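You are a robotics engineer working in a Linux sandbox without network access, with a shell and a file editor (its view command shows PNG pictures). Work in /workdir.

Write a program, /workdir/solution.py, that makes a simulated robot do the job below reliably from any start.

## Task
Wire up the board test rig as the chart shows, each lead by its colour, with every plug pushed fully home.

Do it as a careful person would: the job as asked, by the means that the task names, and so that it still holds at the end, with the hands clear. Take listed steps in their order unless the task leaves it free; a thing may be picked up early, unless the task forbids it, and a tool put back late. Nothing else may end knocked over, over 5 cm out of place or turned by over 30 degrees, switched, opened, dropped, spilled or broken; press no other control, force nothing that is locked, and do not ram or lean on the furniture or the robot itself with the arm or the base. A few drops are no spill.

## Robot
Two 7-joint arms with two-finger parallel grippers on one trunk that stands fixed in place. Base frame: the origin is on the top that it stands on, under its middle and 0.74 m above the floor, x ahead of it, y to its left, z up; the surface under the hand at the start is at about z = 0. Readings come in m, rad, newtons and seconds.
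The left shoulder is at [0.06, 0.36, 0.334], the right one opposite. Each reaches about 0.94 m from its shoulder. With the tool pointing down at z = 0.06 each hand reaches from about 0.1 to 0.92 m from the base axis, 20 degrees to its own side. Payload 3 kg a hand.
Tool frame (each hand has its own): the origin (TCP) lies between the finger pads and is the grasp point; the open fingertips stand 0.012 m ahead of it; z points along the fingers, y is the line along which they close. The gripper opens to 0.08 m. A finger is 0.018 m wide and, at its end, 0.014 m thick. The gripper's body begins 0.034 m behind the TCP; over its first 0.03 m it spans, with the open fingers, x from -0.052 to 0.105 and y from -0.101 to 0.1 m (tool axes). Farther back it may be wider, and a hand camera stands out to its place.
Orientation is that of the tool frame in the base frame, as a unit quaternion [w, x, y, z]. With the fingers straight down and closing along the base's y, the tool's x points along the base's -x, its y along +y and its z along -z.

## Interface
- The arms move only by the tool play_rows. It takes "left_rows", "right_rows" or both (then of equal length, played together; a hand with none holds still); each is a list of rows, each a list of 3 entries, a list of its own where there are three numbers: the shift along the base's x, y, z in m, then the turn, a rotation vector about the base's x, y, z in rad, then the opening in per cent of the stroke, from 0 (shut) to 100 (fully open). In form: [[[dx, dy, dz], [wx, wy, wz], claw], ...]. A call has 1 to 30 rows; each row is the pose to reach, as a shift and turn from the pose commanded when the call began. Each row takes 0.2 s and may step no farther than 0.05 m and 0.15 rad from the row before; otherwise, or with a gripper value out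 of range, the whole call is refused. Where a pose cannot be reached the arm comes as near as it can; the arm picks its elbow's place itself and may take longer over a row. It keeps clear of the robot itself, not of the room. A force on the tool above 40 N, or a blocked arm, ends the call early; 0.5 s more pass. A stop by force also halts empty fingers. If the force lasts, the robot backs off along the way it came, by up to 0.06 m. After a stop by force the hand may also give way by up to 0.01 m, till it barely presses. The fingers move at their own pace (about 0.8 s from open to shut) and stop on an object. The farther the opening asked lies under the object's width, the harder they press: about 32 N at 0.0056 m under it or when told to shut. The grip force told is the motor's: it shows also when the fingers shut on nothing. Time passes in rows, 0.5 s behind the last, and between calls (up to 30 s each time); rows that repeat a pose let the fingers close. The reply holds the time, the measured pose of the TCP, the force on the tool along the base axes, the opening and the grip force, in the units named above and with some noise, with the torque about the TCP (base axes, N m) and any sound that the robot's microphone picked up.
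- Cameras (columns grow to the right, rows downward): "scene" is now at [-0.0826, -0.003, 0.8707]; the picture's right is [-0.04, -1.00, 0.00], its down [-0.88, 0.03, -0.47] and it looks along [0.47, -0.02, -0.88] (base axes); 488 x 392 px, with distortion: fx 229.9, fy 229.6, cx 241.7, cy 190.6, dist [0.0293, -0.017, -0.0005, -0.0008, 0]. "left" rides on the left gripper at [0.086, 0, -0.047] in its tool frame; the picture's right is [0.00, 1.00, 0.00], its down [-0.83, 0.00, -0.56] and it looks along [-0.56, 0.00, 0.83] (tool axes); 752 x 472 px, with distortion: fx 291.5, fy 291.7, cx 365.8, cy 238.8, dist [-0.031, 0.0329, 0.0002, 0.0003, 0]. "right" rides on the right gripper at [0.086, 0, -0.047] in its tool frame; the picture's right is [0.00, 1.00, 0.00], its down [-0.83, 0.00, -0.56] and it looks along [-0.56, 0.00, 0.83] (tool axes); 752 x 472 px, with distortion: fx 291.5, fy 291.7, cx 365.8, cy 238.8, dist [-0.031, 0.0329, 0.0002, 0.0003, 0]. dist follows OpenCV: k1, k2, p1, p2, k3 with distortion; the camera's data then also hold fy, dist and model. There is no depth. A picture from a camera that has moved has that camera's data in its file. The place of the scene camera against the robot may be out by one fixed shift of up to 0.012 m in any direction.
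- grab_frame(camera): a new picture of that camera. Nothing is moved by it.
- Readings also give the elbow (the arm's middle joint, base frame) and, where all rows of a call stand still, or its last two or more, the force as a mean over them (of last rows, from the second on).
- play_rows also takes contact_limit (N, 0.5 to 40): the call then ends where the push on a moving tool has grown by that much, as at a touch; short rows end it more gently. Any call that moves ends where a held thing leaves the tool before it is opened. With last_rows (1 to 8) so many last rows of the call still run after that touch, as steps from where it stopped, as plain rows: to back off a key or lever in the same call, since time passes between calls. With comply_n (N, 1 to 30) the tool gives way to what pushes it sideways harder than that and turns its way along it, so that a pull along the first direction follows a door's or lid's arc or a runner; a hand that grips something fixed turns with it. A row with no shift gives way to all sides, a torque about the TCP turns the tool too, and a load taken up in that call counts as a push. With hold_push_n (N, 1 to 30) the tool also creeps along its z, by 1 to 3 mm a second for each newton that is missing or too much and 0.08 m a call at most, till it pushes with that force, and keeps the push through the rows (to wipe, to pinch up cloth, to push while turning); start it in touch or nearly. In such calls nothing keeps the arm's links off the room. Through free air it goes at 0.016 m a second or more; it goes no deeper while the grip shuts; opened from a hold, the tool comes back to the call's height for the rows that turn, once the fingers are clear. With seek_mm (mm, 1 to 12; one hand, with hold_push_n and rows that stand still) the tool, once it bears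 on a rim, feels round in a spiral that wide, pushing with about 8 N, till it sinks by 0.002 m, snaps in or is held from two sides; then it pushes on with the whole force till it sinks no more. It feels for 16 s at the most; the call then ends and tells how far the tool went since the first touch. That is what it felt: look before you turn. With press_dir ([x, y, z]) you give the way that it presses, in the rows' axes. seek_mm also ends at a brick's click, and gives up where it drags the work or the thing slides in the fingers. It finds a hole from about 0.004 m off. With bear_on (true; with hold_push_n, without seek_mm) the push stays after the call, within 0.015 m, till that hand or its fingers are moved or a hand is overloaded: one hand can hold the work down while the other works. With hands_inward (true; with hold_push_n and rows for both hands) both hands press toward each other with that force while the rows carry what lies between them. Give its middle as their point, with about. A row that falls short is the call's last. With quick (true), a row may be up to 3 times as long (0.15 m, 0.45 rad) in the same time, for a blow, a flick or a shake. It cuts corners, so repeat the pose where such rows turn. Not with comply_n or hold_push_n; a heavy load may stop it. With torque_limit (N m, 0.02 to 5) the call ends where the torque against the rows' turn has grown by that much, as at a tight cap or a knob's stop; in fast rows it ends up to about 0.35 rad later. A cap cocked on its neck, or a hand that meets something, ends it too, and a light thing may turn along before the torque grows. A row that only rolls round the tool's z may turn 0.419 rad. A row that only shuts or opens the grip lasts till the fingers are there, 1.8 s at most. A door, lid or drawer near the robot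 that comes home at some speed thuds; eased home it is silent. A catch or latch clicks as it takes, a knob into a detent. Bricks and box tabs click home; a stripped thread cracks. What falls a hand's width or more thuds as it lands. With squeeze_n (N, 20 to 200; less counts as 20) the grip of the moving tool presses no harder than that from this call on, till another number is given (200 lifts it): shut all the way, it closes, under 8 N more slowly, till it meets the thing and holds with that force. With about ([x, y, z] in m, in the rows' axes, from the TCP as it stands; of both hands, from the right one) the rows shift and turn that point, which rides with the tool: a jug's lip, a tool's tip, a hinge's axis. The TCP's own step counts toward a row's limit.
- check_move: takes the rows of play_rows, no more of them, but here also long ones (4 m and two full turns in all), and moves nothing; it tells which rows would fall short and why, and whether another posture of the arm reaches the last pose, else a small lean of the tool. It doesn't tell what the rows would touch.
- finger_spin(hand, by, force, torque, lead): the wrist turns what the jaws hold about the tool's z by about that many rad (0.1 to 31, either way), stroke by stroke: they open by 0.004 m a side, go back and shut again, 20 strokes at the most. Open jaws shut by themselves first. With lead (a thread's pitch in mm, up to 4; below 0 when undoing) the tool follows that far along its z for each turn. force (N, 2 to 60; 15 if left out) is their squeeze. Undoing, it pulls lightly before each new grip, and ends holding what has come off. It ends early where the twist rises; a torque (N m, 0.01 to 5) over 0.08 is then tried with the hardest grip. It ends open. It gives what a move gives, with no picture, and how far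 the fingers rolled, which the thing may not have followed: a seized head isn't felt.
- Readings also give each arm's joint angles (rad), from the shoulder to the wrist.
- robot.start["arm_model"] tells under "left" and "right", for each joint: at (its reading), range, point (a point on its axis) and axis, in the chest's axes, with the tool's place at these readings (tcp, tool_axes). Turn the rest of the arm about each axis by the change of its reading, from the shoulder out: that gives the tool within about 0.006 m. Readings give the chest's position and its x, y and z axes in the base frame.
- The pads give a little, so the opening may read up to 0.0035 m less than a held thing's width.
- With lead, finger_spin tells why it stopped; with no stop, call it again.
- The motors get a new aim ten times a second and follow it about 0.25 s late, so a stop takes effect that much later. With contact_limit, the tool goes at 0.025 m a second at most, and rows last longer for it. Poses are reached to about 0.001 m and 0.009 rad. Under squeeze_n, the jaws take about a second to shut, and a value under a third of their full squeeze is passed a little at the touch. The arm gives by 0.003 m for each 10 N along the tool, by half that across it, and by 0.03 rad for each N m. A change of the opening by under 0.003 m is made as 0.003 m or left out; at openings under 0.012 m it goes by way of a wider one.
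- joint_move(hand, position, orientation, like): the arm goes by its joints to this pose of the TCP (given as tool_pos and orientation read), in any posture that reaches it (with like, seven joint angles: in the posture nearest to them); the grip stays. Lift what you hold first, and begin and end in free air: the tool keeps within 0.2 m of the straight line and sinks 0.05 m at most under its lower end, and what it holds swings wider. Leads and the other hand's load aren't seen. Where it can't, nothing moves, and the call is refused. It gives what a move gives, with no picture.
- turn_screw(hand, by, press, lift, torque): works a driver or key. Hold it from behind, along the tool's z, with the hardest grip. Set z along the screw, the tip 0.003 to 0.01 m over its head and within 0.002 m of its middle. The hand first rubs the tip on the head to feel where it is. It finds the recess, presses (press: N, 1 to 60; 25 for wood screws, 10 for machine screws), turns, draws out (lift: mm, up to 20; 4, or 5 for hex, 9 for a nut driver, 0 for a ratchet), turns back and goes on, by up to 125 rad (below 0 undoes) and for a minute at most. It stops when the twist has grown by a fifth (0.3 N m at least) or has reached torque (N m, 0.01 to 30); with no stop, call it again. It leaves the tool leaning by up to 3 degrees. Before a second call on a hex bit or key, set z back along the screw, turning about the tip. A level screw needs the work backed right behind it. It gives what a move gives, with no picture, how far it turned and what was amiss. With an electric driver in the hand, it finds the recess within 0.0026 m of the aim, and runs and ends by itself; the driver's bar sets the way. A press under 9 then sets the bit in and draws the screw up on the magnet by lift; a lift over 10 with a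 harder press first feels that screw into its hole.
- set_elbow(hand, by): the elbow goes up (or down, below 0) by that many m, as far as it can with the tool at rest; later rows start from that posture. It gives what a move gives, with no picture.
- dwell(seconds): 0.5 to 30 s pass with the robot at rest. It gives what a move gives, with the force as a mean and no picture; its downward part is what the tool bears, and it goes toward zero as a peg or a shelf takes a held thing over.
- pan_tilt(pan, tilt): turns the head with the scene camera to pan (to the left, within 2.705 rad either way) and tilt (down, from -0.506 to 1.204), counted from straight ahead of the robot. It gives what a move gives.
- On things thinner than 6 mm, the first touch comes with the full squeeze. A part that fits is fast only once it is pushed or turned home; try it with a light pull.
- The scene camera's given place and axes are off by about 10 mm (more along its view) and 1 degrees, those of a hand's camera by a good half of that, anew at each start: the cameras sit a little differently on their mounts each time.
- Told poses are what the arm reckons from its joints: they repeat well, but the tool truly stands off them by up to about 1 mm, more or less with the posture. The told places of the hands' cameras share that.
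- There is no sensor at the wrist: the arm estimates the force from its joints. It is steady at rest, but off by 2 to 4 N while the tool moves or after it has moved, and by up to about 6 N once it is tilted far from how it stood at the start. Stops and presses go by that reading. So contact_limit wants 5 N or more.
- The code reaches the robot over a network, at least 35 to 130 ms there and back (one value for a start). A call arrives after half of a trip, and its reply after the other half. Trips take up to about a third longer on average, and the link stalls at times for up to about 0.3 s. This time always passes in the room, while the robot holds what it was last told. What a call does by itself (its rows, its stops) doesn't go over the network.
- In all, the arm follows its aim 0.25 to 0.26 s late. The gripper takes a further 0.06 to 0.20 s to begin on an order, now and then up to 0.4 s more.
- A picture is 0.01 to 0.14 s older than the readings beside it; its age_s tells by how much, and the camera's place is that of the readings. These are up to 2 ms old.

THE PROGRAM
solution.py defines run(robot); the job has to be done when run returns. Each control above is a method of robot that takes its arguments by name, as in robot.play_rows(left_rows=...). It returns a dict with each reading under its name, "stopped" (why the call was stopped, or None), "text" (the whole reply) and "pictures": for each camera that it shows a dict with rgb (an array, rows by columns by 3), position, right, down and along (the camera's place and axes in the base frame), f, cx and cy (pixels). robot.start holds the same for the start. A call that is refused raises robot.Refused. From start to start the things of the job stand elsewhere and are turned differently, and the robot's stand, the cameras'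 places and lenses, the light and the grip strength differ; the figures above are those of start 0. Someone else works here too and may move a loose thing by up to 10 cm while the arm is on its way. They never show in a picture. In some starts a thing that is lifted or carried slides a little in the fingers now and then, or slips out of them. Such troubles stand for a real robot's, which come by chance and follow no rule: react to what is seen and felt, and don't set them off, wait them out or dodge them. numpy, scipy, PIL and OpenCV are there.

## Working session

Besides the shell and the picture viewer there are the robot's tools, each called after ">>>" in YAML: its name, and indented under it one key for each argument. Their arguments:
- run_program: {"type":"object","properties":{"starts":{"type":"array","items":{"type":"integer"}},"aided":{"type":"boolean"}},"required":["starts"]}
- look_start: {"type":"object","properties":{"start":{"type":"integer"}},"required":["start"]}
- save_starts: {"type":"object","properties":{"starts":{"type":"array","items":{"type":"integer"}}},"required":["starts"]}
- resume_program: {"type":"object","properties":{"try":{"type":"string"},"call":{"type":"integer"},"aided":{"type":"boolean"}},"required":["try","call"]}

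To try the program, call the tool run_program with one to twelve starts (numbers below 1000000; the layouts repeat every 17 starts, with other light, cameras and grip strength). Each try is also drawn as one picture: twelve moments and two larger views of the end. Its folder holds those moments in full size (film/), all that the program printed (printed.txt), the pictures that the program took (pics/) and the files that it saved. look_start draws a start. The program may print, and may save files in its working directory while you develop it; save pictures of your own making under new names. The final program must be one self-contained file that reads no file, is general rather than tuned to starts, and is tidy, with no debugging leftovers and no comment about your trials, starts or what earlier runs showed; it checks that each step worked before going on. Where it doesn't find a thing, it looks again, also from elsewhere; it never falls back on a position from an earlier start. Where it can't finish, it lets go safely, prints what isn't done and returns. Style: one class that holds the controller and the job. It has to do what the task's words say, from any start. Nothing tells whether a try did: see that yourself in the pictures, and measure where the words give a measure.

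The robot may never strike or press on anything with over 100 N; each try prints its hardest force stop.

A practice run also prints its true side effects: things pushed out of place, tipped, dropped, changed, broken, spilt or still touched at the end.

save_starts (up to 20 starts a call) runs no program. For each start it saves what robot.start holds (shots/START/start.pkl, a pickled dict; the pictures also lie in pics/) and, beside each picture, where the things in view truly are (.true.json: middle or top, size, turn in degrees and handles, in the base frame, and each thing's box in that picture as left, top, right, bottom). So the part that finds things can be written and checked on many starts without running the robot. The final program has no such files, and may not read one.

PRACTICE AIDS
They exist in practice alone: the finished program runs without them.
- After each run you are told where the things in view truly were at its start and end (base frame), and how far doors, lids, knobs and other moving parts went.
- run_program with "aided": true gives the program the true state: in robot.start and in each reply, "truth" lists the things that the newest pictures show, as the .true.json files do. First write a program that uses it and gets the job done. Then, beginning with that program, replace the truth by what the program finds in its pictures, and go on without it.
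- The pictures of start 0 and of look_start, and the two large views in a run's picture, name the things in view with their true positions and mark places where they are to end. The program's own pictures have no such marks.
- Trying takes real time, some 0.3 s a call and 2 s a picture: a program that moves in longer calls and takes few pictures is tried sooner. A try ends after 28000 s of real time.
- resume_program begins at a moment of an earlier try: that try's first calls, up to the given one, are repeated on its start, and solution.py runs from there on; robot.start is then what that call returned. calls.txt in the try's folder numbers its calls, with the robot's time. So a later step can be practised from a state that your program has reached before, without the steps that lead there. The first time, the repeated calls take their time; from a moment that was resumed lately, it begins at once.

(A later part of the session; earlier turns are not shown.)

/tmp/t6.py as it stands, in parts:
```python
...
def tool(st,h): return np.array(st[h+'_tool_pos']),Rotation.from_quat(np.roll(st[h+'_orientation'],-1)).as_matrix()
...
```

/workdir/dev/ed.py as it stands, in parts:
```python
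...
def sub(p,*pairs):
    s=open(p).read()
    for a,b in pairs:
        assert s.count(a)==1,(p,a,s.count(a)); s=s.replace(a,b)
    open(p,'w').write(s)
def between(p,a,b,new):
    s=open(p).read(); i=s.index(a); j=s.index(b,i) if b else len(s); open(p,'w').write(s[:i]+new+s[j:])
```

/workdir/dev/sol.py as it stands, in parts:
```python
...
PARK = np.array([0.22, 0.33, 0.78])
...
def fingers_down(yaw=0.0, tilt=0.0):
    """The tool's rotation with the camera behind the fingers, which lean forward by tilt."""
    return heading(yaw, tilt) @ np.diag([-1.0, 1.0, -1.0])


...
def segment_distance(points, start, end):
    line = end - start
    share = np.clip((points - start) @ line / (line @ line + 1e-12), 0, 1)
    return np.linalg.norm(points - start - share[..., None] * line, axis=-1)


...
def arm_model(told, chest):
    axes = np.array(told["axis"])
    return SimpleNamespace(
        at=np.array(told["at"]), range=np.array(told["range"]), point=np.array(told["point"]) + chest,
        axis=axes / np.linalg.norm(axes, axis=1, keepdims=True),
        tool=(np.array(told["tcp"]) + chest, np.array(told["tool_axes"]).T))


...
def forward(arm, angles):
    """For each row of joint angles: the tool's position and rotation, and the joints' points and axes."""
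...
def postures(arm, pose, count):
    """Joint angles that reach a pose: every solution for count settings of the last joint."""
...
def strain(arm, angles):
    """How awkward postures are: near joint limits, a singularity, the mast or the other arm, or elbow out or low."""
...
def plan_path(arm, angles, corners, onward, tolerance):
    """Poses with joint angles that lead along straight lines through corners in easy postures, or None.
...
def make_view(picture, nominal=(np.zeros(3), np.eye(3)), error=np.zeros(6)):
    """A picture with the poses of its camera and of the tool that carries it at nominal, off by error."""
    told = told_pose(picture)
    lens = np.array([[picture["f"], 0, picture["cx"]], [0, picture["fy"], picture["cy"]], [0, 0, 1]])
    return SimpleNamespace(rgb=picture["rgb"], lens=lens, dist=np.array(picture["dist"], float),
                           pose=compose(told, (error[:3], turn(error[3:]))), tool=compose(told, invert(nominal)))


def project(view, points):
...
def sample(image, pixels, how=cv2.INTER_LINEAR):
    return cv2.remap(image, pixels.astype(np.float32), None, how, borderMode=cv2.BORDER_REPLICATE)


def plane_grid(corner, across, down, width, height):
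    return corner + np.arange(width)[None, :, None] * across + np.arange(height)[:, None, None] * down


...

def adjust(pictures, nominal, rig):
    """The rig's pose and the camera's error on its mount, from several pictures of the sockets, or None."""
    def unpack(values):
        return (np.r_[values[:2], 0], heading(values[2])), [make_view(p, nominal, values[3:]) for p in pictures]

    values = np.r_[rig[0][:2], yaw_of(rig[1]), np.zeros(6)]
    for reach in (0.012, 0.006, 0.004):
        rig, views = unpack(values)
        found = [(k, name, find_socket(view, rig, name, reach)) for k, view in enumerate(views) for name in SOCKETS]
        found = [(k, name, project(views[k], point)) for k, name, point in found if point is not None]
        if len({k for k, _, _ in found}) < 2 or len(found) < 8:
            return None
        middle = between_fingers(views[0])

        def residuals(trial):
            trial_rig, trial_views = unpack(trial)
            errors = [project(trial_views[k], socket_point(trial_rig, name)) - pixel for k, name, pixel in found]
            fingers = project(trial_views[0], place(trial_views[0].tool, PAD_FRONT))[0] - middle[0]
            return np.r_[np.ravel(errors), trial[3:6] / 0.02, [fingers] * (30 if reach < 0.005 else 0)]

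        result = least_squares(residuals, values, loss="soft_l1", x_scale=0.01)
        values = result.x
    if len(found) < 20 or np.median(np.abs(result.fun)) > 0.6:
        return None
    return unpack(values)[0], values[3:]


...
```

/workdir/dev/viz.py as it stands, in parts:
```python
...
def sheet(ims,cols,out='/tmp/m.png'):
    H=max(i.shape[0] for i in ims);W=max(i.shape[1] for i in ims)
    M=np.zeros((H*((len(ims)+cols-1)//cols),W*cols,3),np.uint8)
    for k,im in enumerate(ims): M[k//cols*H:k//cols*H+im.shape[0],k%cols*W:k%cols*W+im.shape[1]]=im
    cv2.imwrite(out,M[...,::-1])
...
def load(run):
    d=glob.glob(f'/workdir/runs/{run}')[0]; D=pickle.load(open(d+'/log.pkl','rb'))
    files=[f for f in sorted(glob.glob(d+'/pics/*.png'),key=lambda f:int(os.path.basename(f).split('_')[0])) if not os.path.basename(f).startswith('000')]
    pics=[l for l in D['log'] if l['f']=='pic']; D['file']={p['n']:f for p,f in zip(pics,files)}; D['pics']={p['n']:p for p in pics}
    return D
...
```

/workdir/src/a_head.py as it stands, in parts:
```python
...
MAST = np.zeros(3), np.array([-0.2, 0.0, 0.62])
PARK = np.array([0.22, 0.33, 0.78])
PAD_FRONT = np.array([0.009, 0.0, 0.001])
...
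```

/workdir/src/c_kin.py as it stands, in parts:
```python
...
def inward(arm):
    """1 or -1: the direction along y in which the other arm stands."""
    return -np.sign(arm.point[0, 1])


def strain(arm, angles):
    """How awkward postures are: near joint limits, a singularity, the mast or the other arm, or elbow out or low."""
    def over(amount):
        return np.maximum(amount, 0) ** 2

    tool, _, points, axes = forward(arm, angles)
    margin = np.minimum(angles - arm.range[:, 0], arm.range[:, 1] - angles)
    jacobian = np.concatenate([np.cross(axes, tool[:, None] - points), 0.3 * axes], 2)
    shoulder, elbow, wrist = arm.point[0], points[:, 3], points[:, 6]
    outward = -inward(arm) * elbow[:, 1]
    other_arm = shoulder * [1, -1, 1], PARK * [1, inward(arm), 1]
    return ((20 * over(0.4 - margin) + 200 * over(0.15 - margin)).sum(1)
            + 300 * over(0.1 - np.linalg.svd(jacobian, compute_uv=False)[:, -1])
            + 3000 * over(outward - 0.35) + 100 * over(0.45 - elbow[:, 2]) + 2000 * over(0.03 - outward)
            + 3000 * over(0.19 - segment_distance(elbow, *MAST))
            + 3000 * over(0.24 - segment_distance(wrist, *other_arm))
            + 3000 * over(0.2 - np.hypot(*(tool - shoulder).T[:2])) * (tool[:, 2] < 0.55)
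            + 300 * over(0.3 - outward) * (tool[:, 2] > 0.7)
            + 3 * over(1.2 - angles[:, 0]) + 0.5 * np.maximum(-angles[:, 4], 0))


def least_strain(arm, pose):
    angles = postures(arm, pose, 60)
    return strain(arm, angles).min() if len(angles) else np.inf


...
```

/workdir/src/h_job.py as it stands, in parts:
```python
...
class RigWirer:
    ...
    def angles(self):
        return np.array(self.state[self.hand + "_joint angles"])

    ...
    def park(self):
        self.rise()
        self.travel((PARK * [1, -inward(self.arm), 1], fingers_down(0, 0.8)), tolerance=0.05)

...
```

View /tmp/m.png

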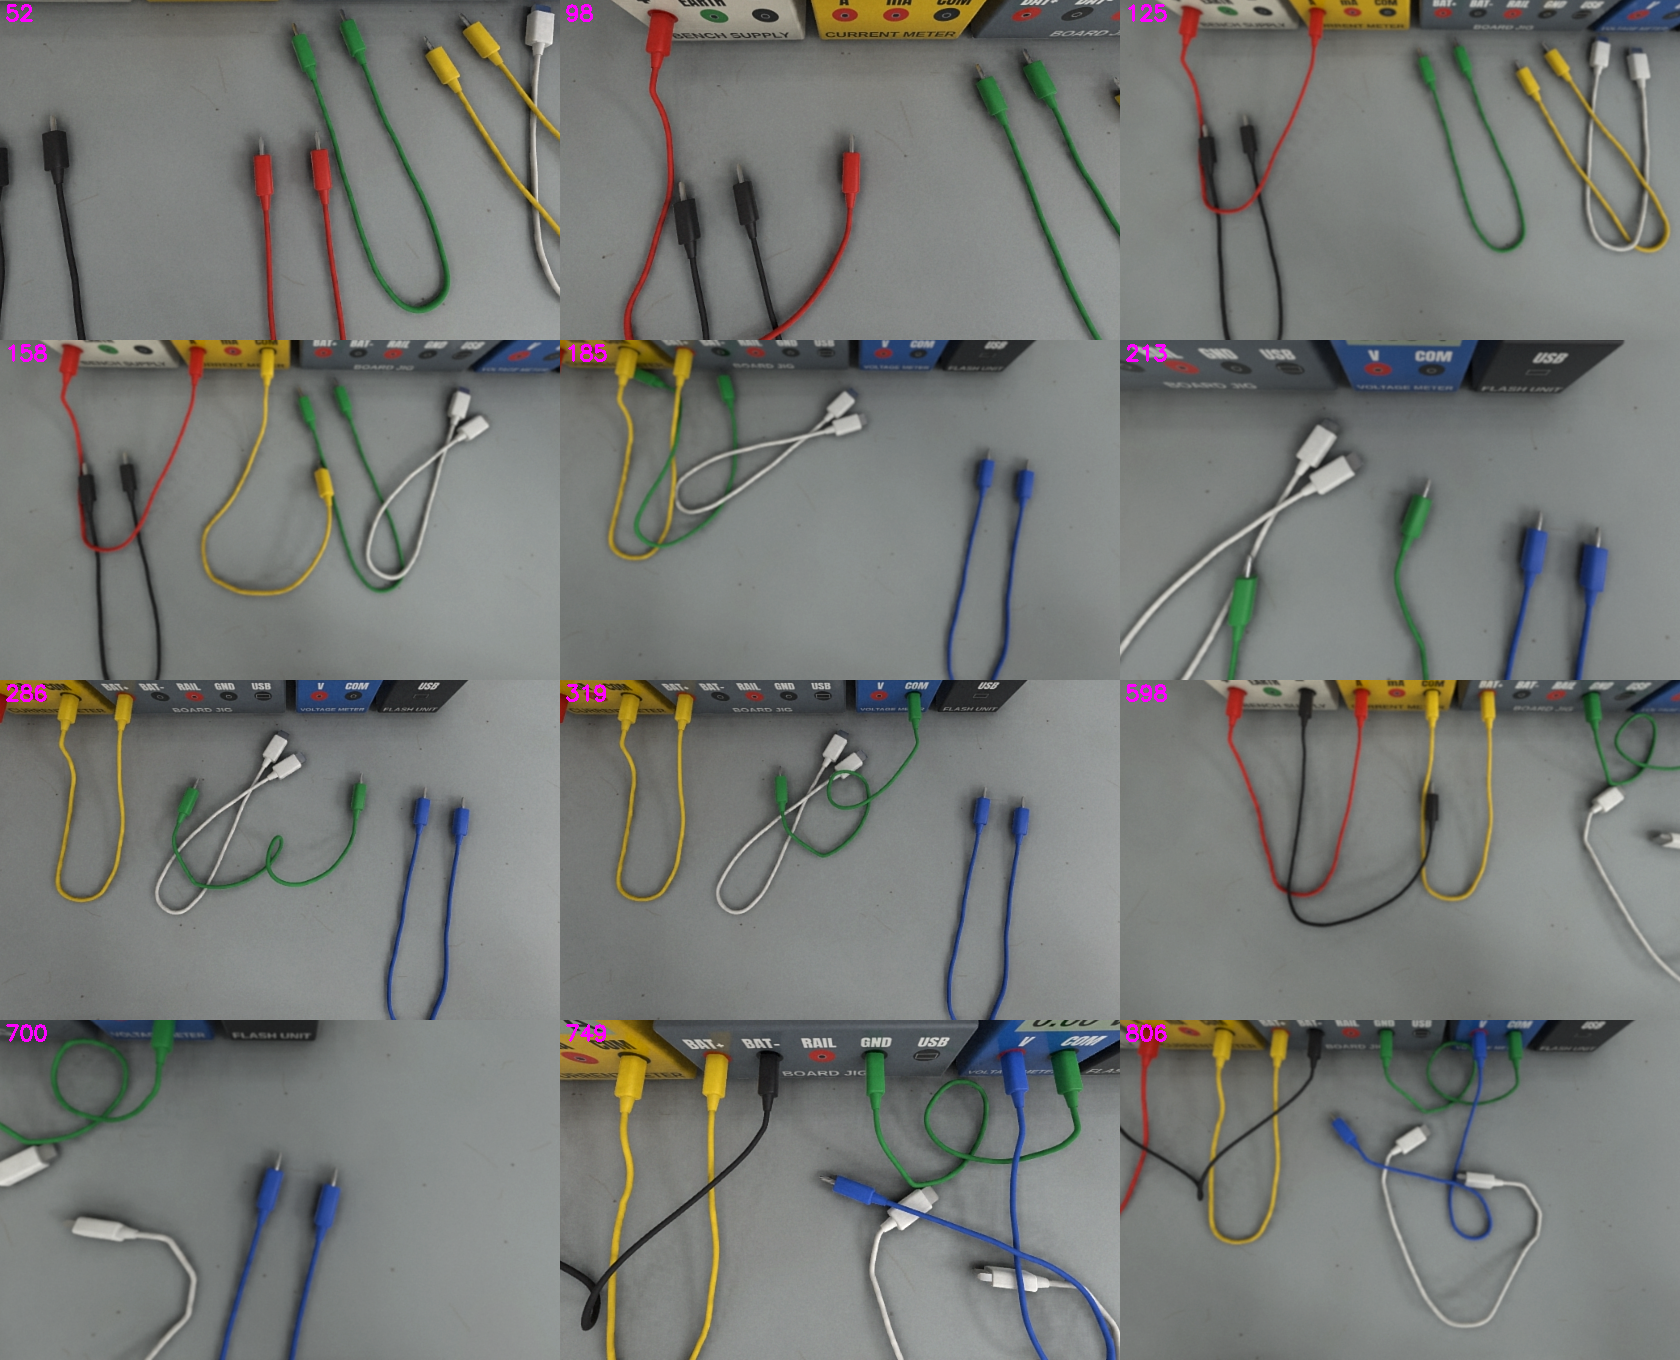

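```bash
cd /workdir; sed -n '/#809 /,/#834 /p' runs/012_start1/notes.txt | grep -v "^left_\|^right_\|look_down\|locate\|next_step" | cut -c1-150 | sed 's/  */ /g'; python3 dev/ev.py 009_start0 009_start2 009_start5 009_start12 2>&1 | tail -5; for r in 0 2 5 12 14; do echo == $r; cat runs/009_start$r/printed.txt | cut -c1-100; done
```

```text
 #809 PIC
> carry_out (PLUG r <blue [375.3 -9.7 8.3] yaw 40 c1.98> >jig RAIL <at [-21. 0.] yaw -0.2 tilt 0.25 b0 l0 h0> land None cost -2.8)
> take (<blue [375.3 -9.7 8.3] yaw 40 c1.98>, <at [-21. 0.] yaw -0.2 tilt 0.25 b0 l0 h0>)
 #810 joint r t1763 -> [429.3 -10.6 147.7] F [0.3 0.3 0. ] g20.0 q [ 1.7 0.5 -1. 2.2 0.7 1. 0.1] 
 #811 joint r t1764 -> [417.4 -11.2 145. ] F [-0.8 0.4 -1.1] g20.0 q [ 1.6 0.3 -0.9 2.3 0.5 0.8 0.2] 
 #812 joint r t1765 -> [393.3 -12.5 140.3] F [ 1.1 -0.7 0.4] g20.0 q [ 1.3 0.1 -0.5 2.5 0.2 0.5 0.3] 
 #813 joint r t1767 -> [370.2 -14.4 135. ] F [3. 0.8 1.7] g20.0 q [ 1.2 0.1 -0.4 2.7 -0.3 0.2 0.6] 
 #814 play_ r t1768 [ -0.3 0.2 -73.9] -> [369.2 -13.7 61. ] F [0.6 0.7 0.7] g25.2 q 
 #815 PIC
= fit [386. -0.6 8.3] e[-0. 0. 40.3] -> [386.3 0.2 5.4] e[-7. 1.8 41.5] 63/63
 #816 play_ r t1769 [ 1.4 -0.1 -26.6] -> [371.2 -14.6 34.2] F [ 0.7 -2. 0.5] g25.2 q 
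 #817 play_ r t1771 [ -0.6 0.8 -19.1] -> [370.3 -13.6 15.4] F [0.9 0. 1.7] g25.2 q 
 #818 play_ r t1773 [0. 0. 0.] -> [370.3 -13.6 15.3] F [0.8 0.3 1.1] g11.6 q 
 truth []
 #819 play_ r t1777 [ 0. 0. 79.7] -> [370.3 -13.4 95.1] F [-0.1 0.6 0.5] g11.6 q [ 1.2 0.2 -0.3 2.7 -0.2 0. 0.5] 
> aim (<blue [375.3 -9.7 8.3] yaw 40 c1.98>, jig RAIL, [-17.9 0. 14.3] e[-180. -14.8 180. ])
 #820 play_ r t1778 [15.1 6.5 -0.4] -> [385.5 -7.4 94.2] F [-1.2 0.8 0.4] g11.6 q [ 1.3 0.3 -0.5 2.6 -0.2 0.1 0.8] 
 #821 play_ r t1779 [7.4 3.7 0.3] -> [393.2 -2.9 95. ] F [ 0.5 -0.2 0.1] g11.6 q [ 1.4 0.3 -0.6 2.5 -0.1 0.1 0.9] 
 #822 play_ r t1780 [ 7.3 2.5 -0.7] -> [400.9 -0.2 94.8] F [ 1.3 -1. -1.8] g11.6 q [ 1.4 0.3 -0.6 2.5 -0.1 0.2 1. ] 
 #823 play_ r t1781 [ 22.6 -0.1 -17.5] -> [423. -0.4 76.3] F [ 1.5 -1.1 0.8] g11.6 q 
 #824 PIC
= socket_offset [ 0. -0.4 -1.2]
= aim [470.6 -18.5 38.8] e[0. 0. 0.2]
 truth []
> push_home (<blue [375.3 -9.7 8.3] yaw 40 c1.98>, [470.6 -18.5 38.8] e[0. 0. 0.2], [-17.9 0. 14.3] e[-180. -14.8 180. ])
 #825 play_ r t1782 [ 3.6 -18.3 -4.2] -> [426.2 -18.9 72.6] F [1.6 1.6 1.1] g11.6 q 
 #826 play_ r t1784 [ 2.4 0.2 -24.5] -> [428.9 -18.9 47.9] F [0. 0.4 1.5] g11.6 q 
 #827 play_ r t1785 [1.7 0.2 0.2] -> [430.7 -19. 47.9] F [1.1 0. 1.7] g11.6 q 
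 #828 play_ r t1787 [10.5 0. 0. ] -> [436.9 -18.6 47.9] F [-0.2 1.1 0.9] g11.6 q STOP stopped in row 10 (right hand): the force on the tool 
 #829 play_ r t1788 [-3. -0. -0.] -> [434.5 -18.4 47.5] F [ 0.9 -0.8 1.3] g11.6 q 
 #830 play_ r t1793 [0. 0. 0.] -> [442.5 -17.4 50.6] F [-6.4 -0.7 1.4] g11.6 q STOP stopped in row 4 (right hand): it sank and bears again, or i
 #831 play_ r t1796 [8.2 0. 0. ] -> [443.3 -17.3 50.4] F [-19.8 -0.9 5.6] g11.2 q 
 #832 play_ r t1798 [4.9 0. 0. ] -> [444.3 -17.3 49.5] F [-31.4 -3.3 6.3] g11.2 q 
 #833 play_ r t1799 [1.3 0. 0. ] -> [444.6 -17.4 49.4] F [-35.8 -3.9 7. ] g11.2 q 
!! push_home RuntimeError('the plug does not snap home')
!! carry_out RuntimeError('the plug does not snap home')
> let_go ()
 #834 play_ r t1802 [-61. -0.2 2. ] -> [396.2 -17.4 52.7] F [ 1.5 -0.2 -0.3] g11.2 q 
   #452 seek
   #452 !! push_home ('the pin does not enter the socket')
   #468 !! take ('the plug is not between the fingers')
   #512 #512 REFUSED joint_move it found no way there; not
   #513 !! lay_down ('the arm fell short of its goal')
== 0
plugged 12 t 630.7 calls 383
== 2
yellow lead: stopped (right hand): the force on the tool passed its limit at 40 N (the readings are 
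yellow lead: the plug does not go home
yellow lead: the plug does not go home
black lead: something lies under the hand
black lead: something lies under the hand
plugged 12 t 975.4 calls 551
== 5
blue lead: stopped in row 2 (left hand): the arm was blocked (arm near the other arm); the commanded
plugged 12 t 634.4 calls 396
== 12
green lead: the cable is not between the fingers
green lead: the plug is not between the fingers
green lead: the cable is not between the fingers
green lead: stopped (left hand): the force on the tool passed its limit at 46 N (the readings are fr
green lead: something lies under the hand
green lead: stopped (left hand): the force on the tool passed its limit at 50 N (the readings are fr
black lead: the arm fell short of its goal
green lead: the pin does not enter the socket
green lead: the plug is not between the fingers
green lead: the arm fell short of its goal
plugged 12 t 952.5 calls 574
== 14
white lead: the arm fell short of its goal
white lead: the arm fell short of its goal
white lead: the arm fell short of its goal
white lead: the arm fell short of its goal
white lead: the arm fell short of its goal
white lead: the arm fell short of its goal
white lead: the arm fell short of its goal
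green lead: something lies under the hand
green lead: a plug lies where no hand can take it
black lead: stopped (left hand): the force on the tool passed its limit at 45 N (the readings are fr
The plug is put down on the spot: stopped (left hand): the force on the tool passed its limit at 55 
black lead: the arm fell short of its goal
black lead: the arm fell short of its goal
black lead: the arm fell short of its goal
black lead: the arm fell short of its goal
black lead: something lies under the hand
black lead: stopped (right hand): the force on the tool passed its limit at 47 N (the readings are f
white lead: stopped (right hand): the force on the tool passed its limit at 44 N (the readings are f
white lead: stopped (right hand): the force on the tool passed its limit at 46 N (the readings are f
white lead: stopped (right hand): the force on the tool passed its limit at 59 N (the readings are f
white lead: stopped (right hand): the force on the tool passed its limit at 46 N (the readings are f
white lead: stopped (right hand): the force on the tool passed its limit at 59 N (the readings are f
white lead: stopped (right hand): the force on the tool passed its limit at 46 N (the readings are f
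green lead: stopped (right hand): the force on the tool passed its limit at 50 N (the readings are f
green lead: stopped (right hand): the force on the tool passed its limit at 45 N (the readings are f
green lead: stopped (right hand): the force on the tool passed its limit at 46 N (the readings are f
green lead: stopped (right hand): the force on the tool passed its limit at 46 N (the readings are f
green lead: stopped (right hand): the force on the tool passed its limit at 45 N (the readings are f
green lead: stopped (right hand): the force on the tool passed its limit at 57 N (the readings are f
black lead: a plug lies where no hand can take it
solution.py", line 1297, in run
    try: w.run()
         ~~~~~^^
  File "solution.py", line 1215, in run
    self.park()
    ~~~~~~~~~^^
  File "solution.py", line 934, in park
    self.travel((np.array([0.46, 0.35 * side, 0.34]), fingers_down(0, -0.3)), 0.04)
    ~~~~~~~~~~~^^^^^^^^^^^^^^^^^^^^^^^^^^^^^^^^^^^^^^^^^^^^^^^^^^^^^^^^^^^^^^^^^^^^
  File "solution.py", line 913, in travel
    raise RuntimeError(self.state["stopped"])
RuntimeError: stopped (right hand): the force on the tool passed its limit at 56 N (the readings are

plugged 9 t 893.0 calls 578
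```

```bash
cd /workdir; head -8 runs/012_start14/notes.txt | cut -c1-220; head -12 runs/012_start1/notes.txt | cut -c1-200; cat > /tmp/b.py <<'E'
import sys; sys.path.insert(0,'/workdir/dev')
from viz import *
np.set_printoptions(precision=2,suppress=True,linewidth=200)
S=pickle.load(open('/workdir/shots/14/start.pkl','rb'))
arm=arm_model(S['arm_model']['left'],np.array(S['chest position']))
print(arm.range.T, arm.axis, arm.point)
q=np.array(S['left_joint angles']); p,R,pts,_=forward(arm,q[None])
path=plan_path(arm,q,[(p[0],R[0]),(PARK,fingers_down(0,0.8))],None,0.05)
print(q,p)
for pose,l in path:
    print(pose[0],l, forward(arm,l[None])[2][0,3], strain(arm,l[None]))
E
python3 /tmp/b.py
```

```text
   #1 play_ l t2 [0. 0. 0.] -> [562.3 118.2 330.3] F [-0.1  0.2  0. ] g0.0 q    
   #2 joint l t5  -> [397.3 209.7 578.8] F [0.5 1.1 1.2] g0.0 q [ 0.5 -0.8  0.   2.2 -0.2  1.3  0.5]  STOP stopped (left hand): the arm was blocked (forearm on something outside); the commanded pose is now the measured o
Traceback (most recent call last):
  File "solution.py", line 1381, in run
    try: w.run()
         ~~~~~^^
  File "solution.py", line 1291, in run
    self.find_rig()
[[-2.86 -1.73 -2.86  0.1  -2.86 -0.58 -3.65]
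 [ 2.86  1.73  2.86  3.04  2.86  3.12  2.08]] [[ 0.    0.   -1.  ]
 [ 0.35  0.94  0.  ]
 [-0.03  0.01 -1.  ]
 [ 0.43  0.9  -0.  ]
 [-0.79  0.38  0.47]
 [ 0.44  0.9  -0.  ]
 [ 0.   -0.    1.  ]] [[0.06 0.36 0.33]
 [0.06 0.36 0.33]
 [0.07 0.36 0.65]
 [0.14 0.32 0.65]
 [0.48 0.16 0.54]
 [0.48 0.16 0.54]
 [0.56 0.12 0.43]]
[ 0.36  0.03  0.09  2.03 -0.    1.08  0.45] [[0.56 0.12 0.33]]
[0.35 0.25 0.61] [ 0.06 -1.01  0.2   2.29  0.07  1.35  0.21] [-0.16  0.36  0.57] [4.04]
[0.22 0.33 0.78] [-0.01 -1.18  0.05  1.96  0.03  1.56  0.04] [-0.2   0.35  0.53] [4.43]
```

```bash
cd /workdir; cat > /tmp/c.py <<'E'
import sys; sys.path.insert(0,'/workdir/dev')
from viz import *
ims=[]
for s in range(17):
    S=pickle.load(open(f'/workdir/shots/{s}/start.pkl','rb'))
    v=make_view(S['pictures']['scene'])
    grid=plane_grid(np.array([0.56,0.5,0.005]),np.array([0,-0.0022,0]),np.array([-0.0022,0,0]),440,260)
    im=sample(v.rgb,project(v,grid),cv2.INTER_CUBIC); im=np.clip(im*(130/np.median(im)),0,255).astype(np.uint8)
    for x in (0.1,0.2,0.3): cv2.line(im,(0,int((0.56-x)/0.0022)),(12,int((0.56-x)/0.0022)),(255,0,255),1)
    cv2.putText(im,str(s),(5,20),0,.7,(255,0,255),2); ims.append(im)
sheet([ims[i] for i in (0,1,2,3,6,7,9,11,12,14,15,16)],3)
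E
python3 /tmp/c.py
```

```text
(no output)
```

View /tmp/m.png

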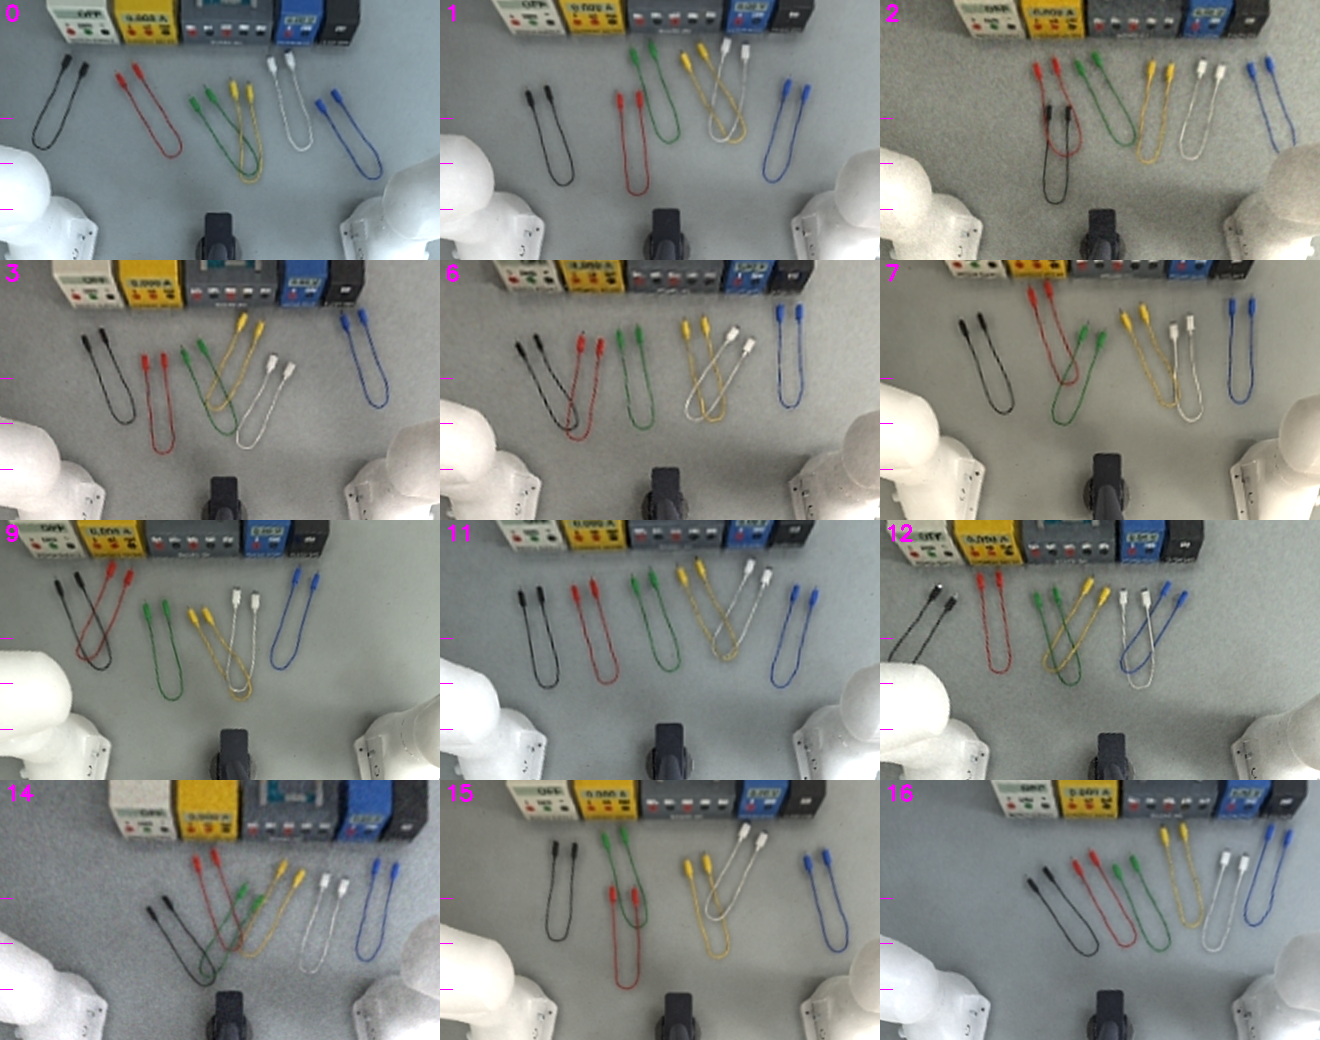

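```bash
cd /workdir; sed -n '/def next_step/,/def run(self)/p' dev/src_v2/h_job.py; sed -n '/^def laying_pose/,/^def covering/p' dev/src_v2/g_plan.py; python3 - <<'E'
import pickle
D=pickle.load(open('/workdir/runs/012_start1/log.pkl','rb'))
import collections
print(collections.Counter(str(l['state'].get('heard')) for l in D['log'] if l['f']=='call'))
print([k for l in D['log'] if l['f']=='call' and l['n']==275 for k in l['state']])
E
```

```text
    def next_step(self, colour):
        """Plugs in one of a lead's loose plugs or, if none lies well for that, brings one to a better place."""
        bench = self.locate(colour)
        pairs = pair_up(bench.plugs[colour], {name: socket_point(self.rig, name) for name in self.free_sockets(colour)})
        for act in (self.plug_in, self.fetch):
            options = []
            for (rank, (plug, name)), hand in itertools.product(enumerate(pairs), HANDS):
                scene = self.arms[hand], self.rigs[hand], self.plugged, self.missed, plug
                cost, grasp = plugging_grasp(*scene, name) if act == self.plug_in else fetching_grasp(*scene)
                if grasp:
                    options.append((cost + 1.5 * rank + (hand != self.hand), hand, plug, name, grasp))
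            if options:
                _, hand, plug, name, grasp = min(options, key=lambda option: option[0])
                self.use(hand)
                return act(plug, name, grasp, bench)
        raise LookupError("a plug lies where no hand can take it")

    def connect(self, colour):
        attempts, self.missed = 0, []
        while self.free_sockets(colour) and attempts < 6:
            count = len(self.plugged)
            try:
                self.next_step(colour)
            except LookupError as trouble:
                print(f"{colour} lead: {trouble}")
                return
            except RuntimeError as trouble:
                print(f"{colour} lead: {trouble}")
                self.let_go()
            attempts = 0 if len(self.plugged) > count else attempts + 1

    def run(self):
Counter({'None': 767, 'snap': 9})
['stopped', 'clock', 'left_tool_pos', 'left_orientation', 'left_force', 'left_mean force', 'left_ft_torque', 'left_finger_gap', 'left_finger_force', 'left_joint angles', 'left_elbow', 'right_tool_pos', 'right_orientation', 'right_force', 'right_mean force', 'right_ft_torque', 'right_finger_gap', 'right_finger_force', 'right_joint angles', 'right_elbow', "left joints allow a turn about the tool's z of", 'chest position', 'chest axes', 'head pan, tilt']
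```

```bash
cd /workdir; sed -n '/^def pair_up/,/^def [a-z_]*(.*/p' dev/src_v2/g_plan.py; grep -n -A14 "^def pair_up" dev/src_v2/*.py | cut -d- -f3- | tail -13; cat > /tmp/b.py <<'E'
import sys; sys.path.insert(0,'/workdir/dev')
from viz import *
np.set_printoptions(precision=2,suppress=True,linewidth=200)
S=pickle.load(open('/workdir/shots/14/start.pkl','rb'))
arm=arm_model(S['arm_model']['left'],np.array(S['chest position']))
for P,t in (((0.45,0.32,0.72),0),((0.5,0.32,0.7),0.3),((0.55,0.33,0.72),0.5),((0.55,0.33,0.8),0.8),((0.5,0.3,0.62),0.0)):
    A=postures(arm,(np.array(P),fingers_down(0,t)),120)
    _,_,pts,_=forward(arm,A); ok=(A[:,1]>-0.05)&(pts[:,3,1]<0.35)&(pts[:,3,1]>0.25)
    print(P,t,ok.sum())
    for a,p in list(zip(A[ok],pts[ok]))[:4]: print('  ',a,p[3],p[6])
E
python3 /tmp/b.py
```

```text
def pair_up(plugs, sockets):
    """Pairs of a plug and a socket's name, the best first: a lead's two ends are not to cross."""
    def across(plug, name):
        return sockets[name][1] - plug.middle[1]

    pairs = list(itertools.product(plugs, sockets))
    if len(plugs) == len(sockets) == 2:
        right, left = zip(sorted(plugs, key=lambda plug: plug.middle[1]), sorted(sockets, key=SOCKETS.get))
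        pairs = [pair for pair, outward in ((right, -1), (left, 1)) if outward * across(*pair) > -0.02] or [right, left]
    return sorted(pairs, key=lambda pair: abs(across(*pair)))


def covering(rig, names, plug):
    def across(plug, name):
        return sockets[name][1] - plug.middle[1]

    pairs = list(itertools.product(plugs, sockets))
    if len(plugs) == len(sockets) == 2:
        right, left = zip(sorted(plugs, key=lambda plug: plug.middle[1]), sorted(sockets, key=SOCKETS.get))
        pairs = [pair for pair, outward in ((right, -1), (left, 1)) if outward * across(*pair) > -0.02] or [right, left]
    return sorted(pairs, key=lambda pair: abs(across(*pair)))


def covering(rig, names, plug):
    """How badly a lead that hangs between two sockets would cover a loose plug."""
    right, left = sorted(SOCKETS[name] for name in names)
(0.45, 0.32, 0.72) 0 7
   [ 1.8   0.46 -2.29  1.21  0.43  2.2  -0.28] [0.1  0.26 0.64] [0.45 0.32 0.82]
   [ 1.9   0.42 -2.31  1.22  0.38  2.18 -0.23] [0.09 0.27 0.65] [0.45 0.32 0.82]
   [ 2.01  0.37 -2.34  1.23  0.32  2.16 -0.18] [0.09 0.28 0.65] [0.45 0.32 0.82]
   [ 2.14  0.33 -2.4   1.23  0.27  2.14 -0.14] [0.08 0.29 0.65] [0.45 0.32 0.82]
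(0.5, 0.32, 0.7) 0.3 4
   [ 2.28  0.49 -2.55  1.55  0.35  1.69 -0.18] [0.04 0.26 0.65] [0.47 0.32 0.8 ]
   [ 2.42  0.45 -2.61  1.56  0.28  1.67 -0.14] [0.03 0.28 0.65] [0.47 0.32 0.8 ]
   [ 2.56  0.42 -2.69  1.56  0.22  1.66 -0.09] [0.03 0.3  0.65] [0.47 0.32 0.8 ]
   [ 2.72  0.39 -2.79  1.56  0.15  1.64 -0.04] [0.03 0.31 0.66] [0.47 0.32 0.8 ]
(0.55, 0.33, 0.72) 0.5 5
   [ 2.15  0.49 -2.46  1.56  0.44  1.47 -0.23] [0.05 0.25 0.64] [0.5  0.33 0.81]
   [ 2.28  0.45 -2.53  1.56  0.37  1.45 -0.18] [0.05 0.27 0.65] [0.5  0.33 0.81]
   [ 2.42  0.41 -2.6   1.57  0.29  1.43 -0.14] [0.04 0.29 0.65] [0.5  0.33 0.81]
   [ 2.58  0.38 -2.7   1.57  0.21  1.41 -0.09] [0.04 0.31 0.66] [0.5  0.33 0.81]
(0.55, 0.33, 0.8) 0.8 4
   [ 2.25  0.51 -2.57  1.54  0.49  1.25 -0.23] [0.03 0.26 0.64] [0.48 0.33 0.87]
   [ 2.38  0.48 -2.63  1.55  0.4   1.22 -0.18] [0.03 0.27 0.65] [0.48 0.33 0.87]
   [ 2.52  0.45 -2.7   1.55  0.31  1.2  -0.14] [0.02 0.29 0.65] [0.48 0.33 0.87]
   [ 2.66  0.42 -2.78  1.56  0.23  1.18 -0.09] [0.02 0.31 0.65] [0.48 0.33 0.87]
(0.5, 0.3, 0.62) 0.0 4
   [ 2.18  0.42 -2.36  1.59  0.3   1.85 -0.14] [0.06 0.27 0.65] [0.5  0.3  0.72]
   [ 2.31  0.37 -2.43  1.59  0.25  1.83 -0.09] [0.06 0.28 0.65] [0.5  0.3  0.72]
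   [ 2.47  0.33 -2.53  1.59  0.19  1.82 -0.04] [0.06 0.3  0.65] [0.5  0.3  0.72]
   [ 2.65  0.3  -2.66  1.6   0.14  1.81  0.01] [0.06 0.32 0.66] [0.5  0.3  0.72]
```

```bash
cd /workdir; cat > /tmp/e.py <<'E'
import sys; sys.path.insert(0,'/workdir/dev')
from ed import *
sub('a_head.py',("PARK = np.array([0.22, 0.33, 0.78])","PARK = np.array([0.56, 0.32, 0.66])"))
between('c_kin.py','    shoulder, elbow, wrist = arm.point[0]','def least_strain','''    shoulder, elbow, wrist = arm.point[0], points[:, 3], points[:, 6]
    outward = -inward(arm) * elbow[:, 1]
    other_base = shoulder * [1, -1, 1], shoulder * [1, -1, 0] + [0, 0, 0.65]
    return ((20 * over(0.4 - margin) + 200 * over(0.15 - margin)).sum(1)
            + 300 * over(0.1 - np.linalg.svd(jacobian, compute_uv=False)[:, -1])
            + 3000 * over(outward - 0.35) + 100 * over(0.45 - elbow[:, 2]) + 2000 * over(0.03 - outward)
            + 3000 * over(0.19 - segment_distance(elbow, *MAST))
            + 3000 * over(0.24 - segment_distance(wrist, *other_base))
            + 3000 * over(0.2 - np.hypot(*(tool - shoulder).T[:2]))
            + 1000 * over(0.3 - outward) * (tool[:, 2] > PARK[2] - 0.01)
            + 3 * over(1.2 - angles[:, 0]) + 100 * over(-angles[:, 1]) + 0.5 * np.maximum(-angles[:, 4], 0))


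''')
sub('h_job.py',("fingers_down(0, 0.8)), tolerance=0.05)","fingers_down(0, 0.2)), tolerance=0.05)"))
E
python3 /tmp/e.py; sh dev/mk.sh; cat > /tmp/b.py <<'E'
import sys; sys.path.insert(0,'/workdir/dev')
from viz import *
np.set_printoptions(precision=2,suppress=True,linewidth=200)
def go(arm,q,goal,tol=0.05):
    p,R,pts,_=forward(arm,q[None])
    path=plan_path(arm,q,[(p[0],R[0]),goal],None,tol)
    for pose,l in path:
        e=forward(arm,q+np.linspace(0,1,20)[:,None]*(l-q))[2][:,3]
        print('  ',pose[0],l,e[-1],'max out %.2f'%np.abs(e[:,1]).max(), strain(arm,l[None])); q=l
    return q
for s in (14,):
  S=pickle.load(open(f'/workdir/shots/{s}/start.pkl','rb'))
  arm=arm_model(S['arm_model']['left'],np.array(S['chest position']))
  q=np.array(S['left_joint angles']); print(q)
  park=(PARK,fingers_down(0,0.2))
  q=go(arm,q,park)
  for g in ((0.42,0.2,0.35),(0.4,0.1,0.14),(0.33,0.1,0.5),(0.4,-0.2,0.25)):
    print(g); q=go(arm,q,(np.array(g),fingers_down()))
  print('park'); go(arm,q,park)
E
python3 /tmp/b.py
```

```text
[ 0.36  0.03  0.09  2.03 -0.    1.08  0.45]
   [0.56 0.14 0.36] [ 1.3  -0.04 -0.87  2.02 -0.05  1.13  0.45] [0.13 0.34 0.65] max out 0.34 [0.21]
   [0.56 0.2  0.46] [ 2.16  0.43 -2.04  1.92  0.38  1.36  0.02] [0.07 0.24 0.64] max out 0.34 [0.01]
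   [0.56 0.32 0.66] [ 2.43  0.22 -2.49  1.45  0.15  1.66 -0.03] [0.09 0.32 0.66] max out 0.32 [0.06]
(0.42, 0.2, 0.35)
   [0.45 0.22 0.41] [ 2.43  0.78 -2.33  2.33  0.55  1.39 -0.15] [-0.04  0.19  0.6 ] max out 0.32 [0.]
   [0.42 0.2  0.35] [ 2.46  0.86 -2.23  2.47  0.66  1.35 -0.15] [-0.06  0.18  0.58] max out 0.19 [0.]
(0.4, 0.1, 0.14)
   [0.4  0.1  0.14] [ 2.25  0.79 -1.5   2.54  1.11  0.91 -0.1 ] [-0.02  0.13  0.55] max out 0.18 [0.]
(0.33, 0.1, 0.5)
   [0.34 0.1  0.46] [ 2.59  1.04 -2.34  2.22  0.68  1.74  0.06] [-0.11  0.18  0.54] max out 0.18 [0.31]
   [0.33 0.1  0.5 ] [ 2.56  1.03 -2.38  2.13  0.66  1.83  0.06] [-0.11  0.18  0.55] max out 0.18 [0.17]
(0.4, -0.2, 0.25)
   [ 0.4  -0.2   0.25] [ 2.02  0.95 -1.34  1.67  0.95  1.33  0.5 ] [0.02 0.08 0.5 ] max out 0.18 [0.]
park
   [0.49 0.09 0.48] [ 2.36  0.61 -2.09  1.95  0.51  1.43  0.16] [0.   0.2  0.62] max out 0.20 [0.]
   [0.56 0.32 0.66] [ 2.43  0.22 -2.49  1.45  0.15  1.66 -0.03] [0.09 0.32 0.66] max out 0.32 [0.06]
```

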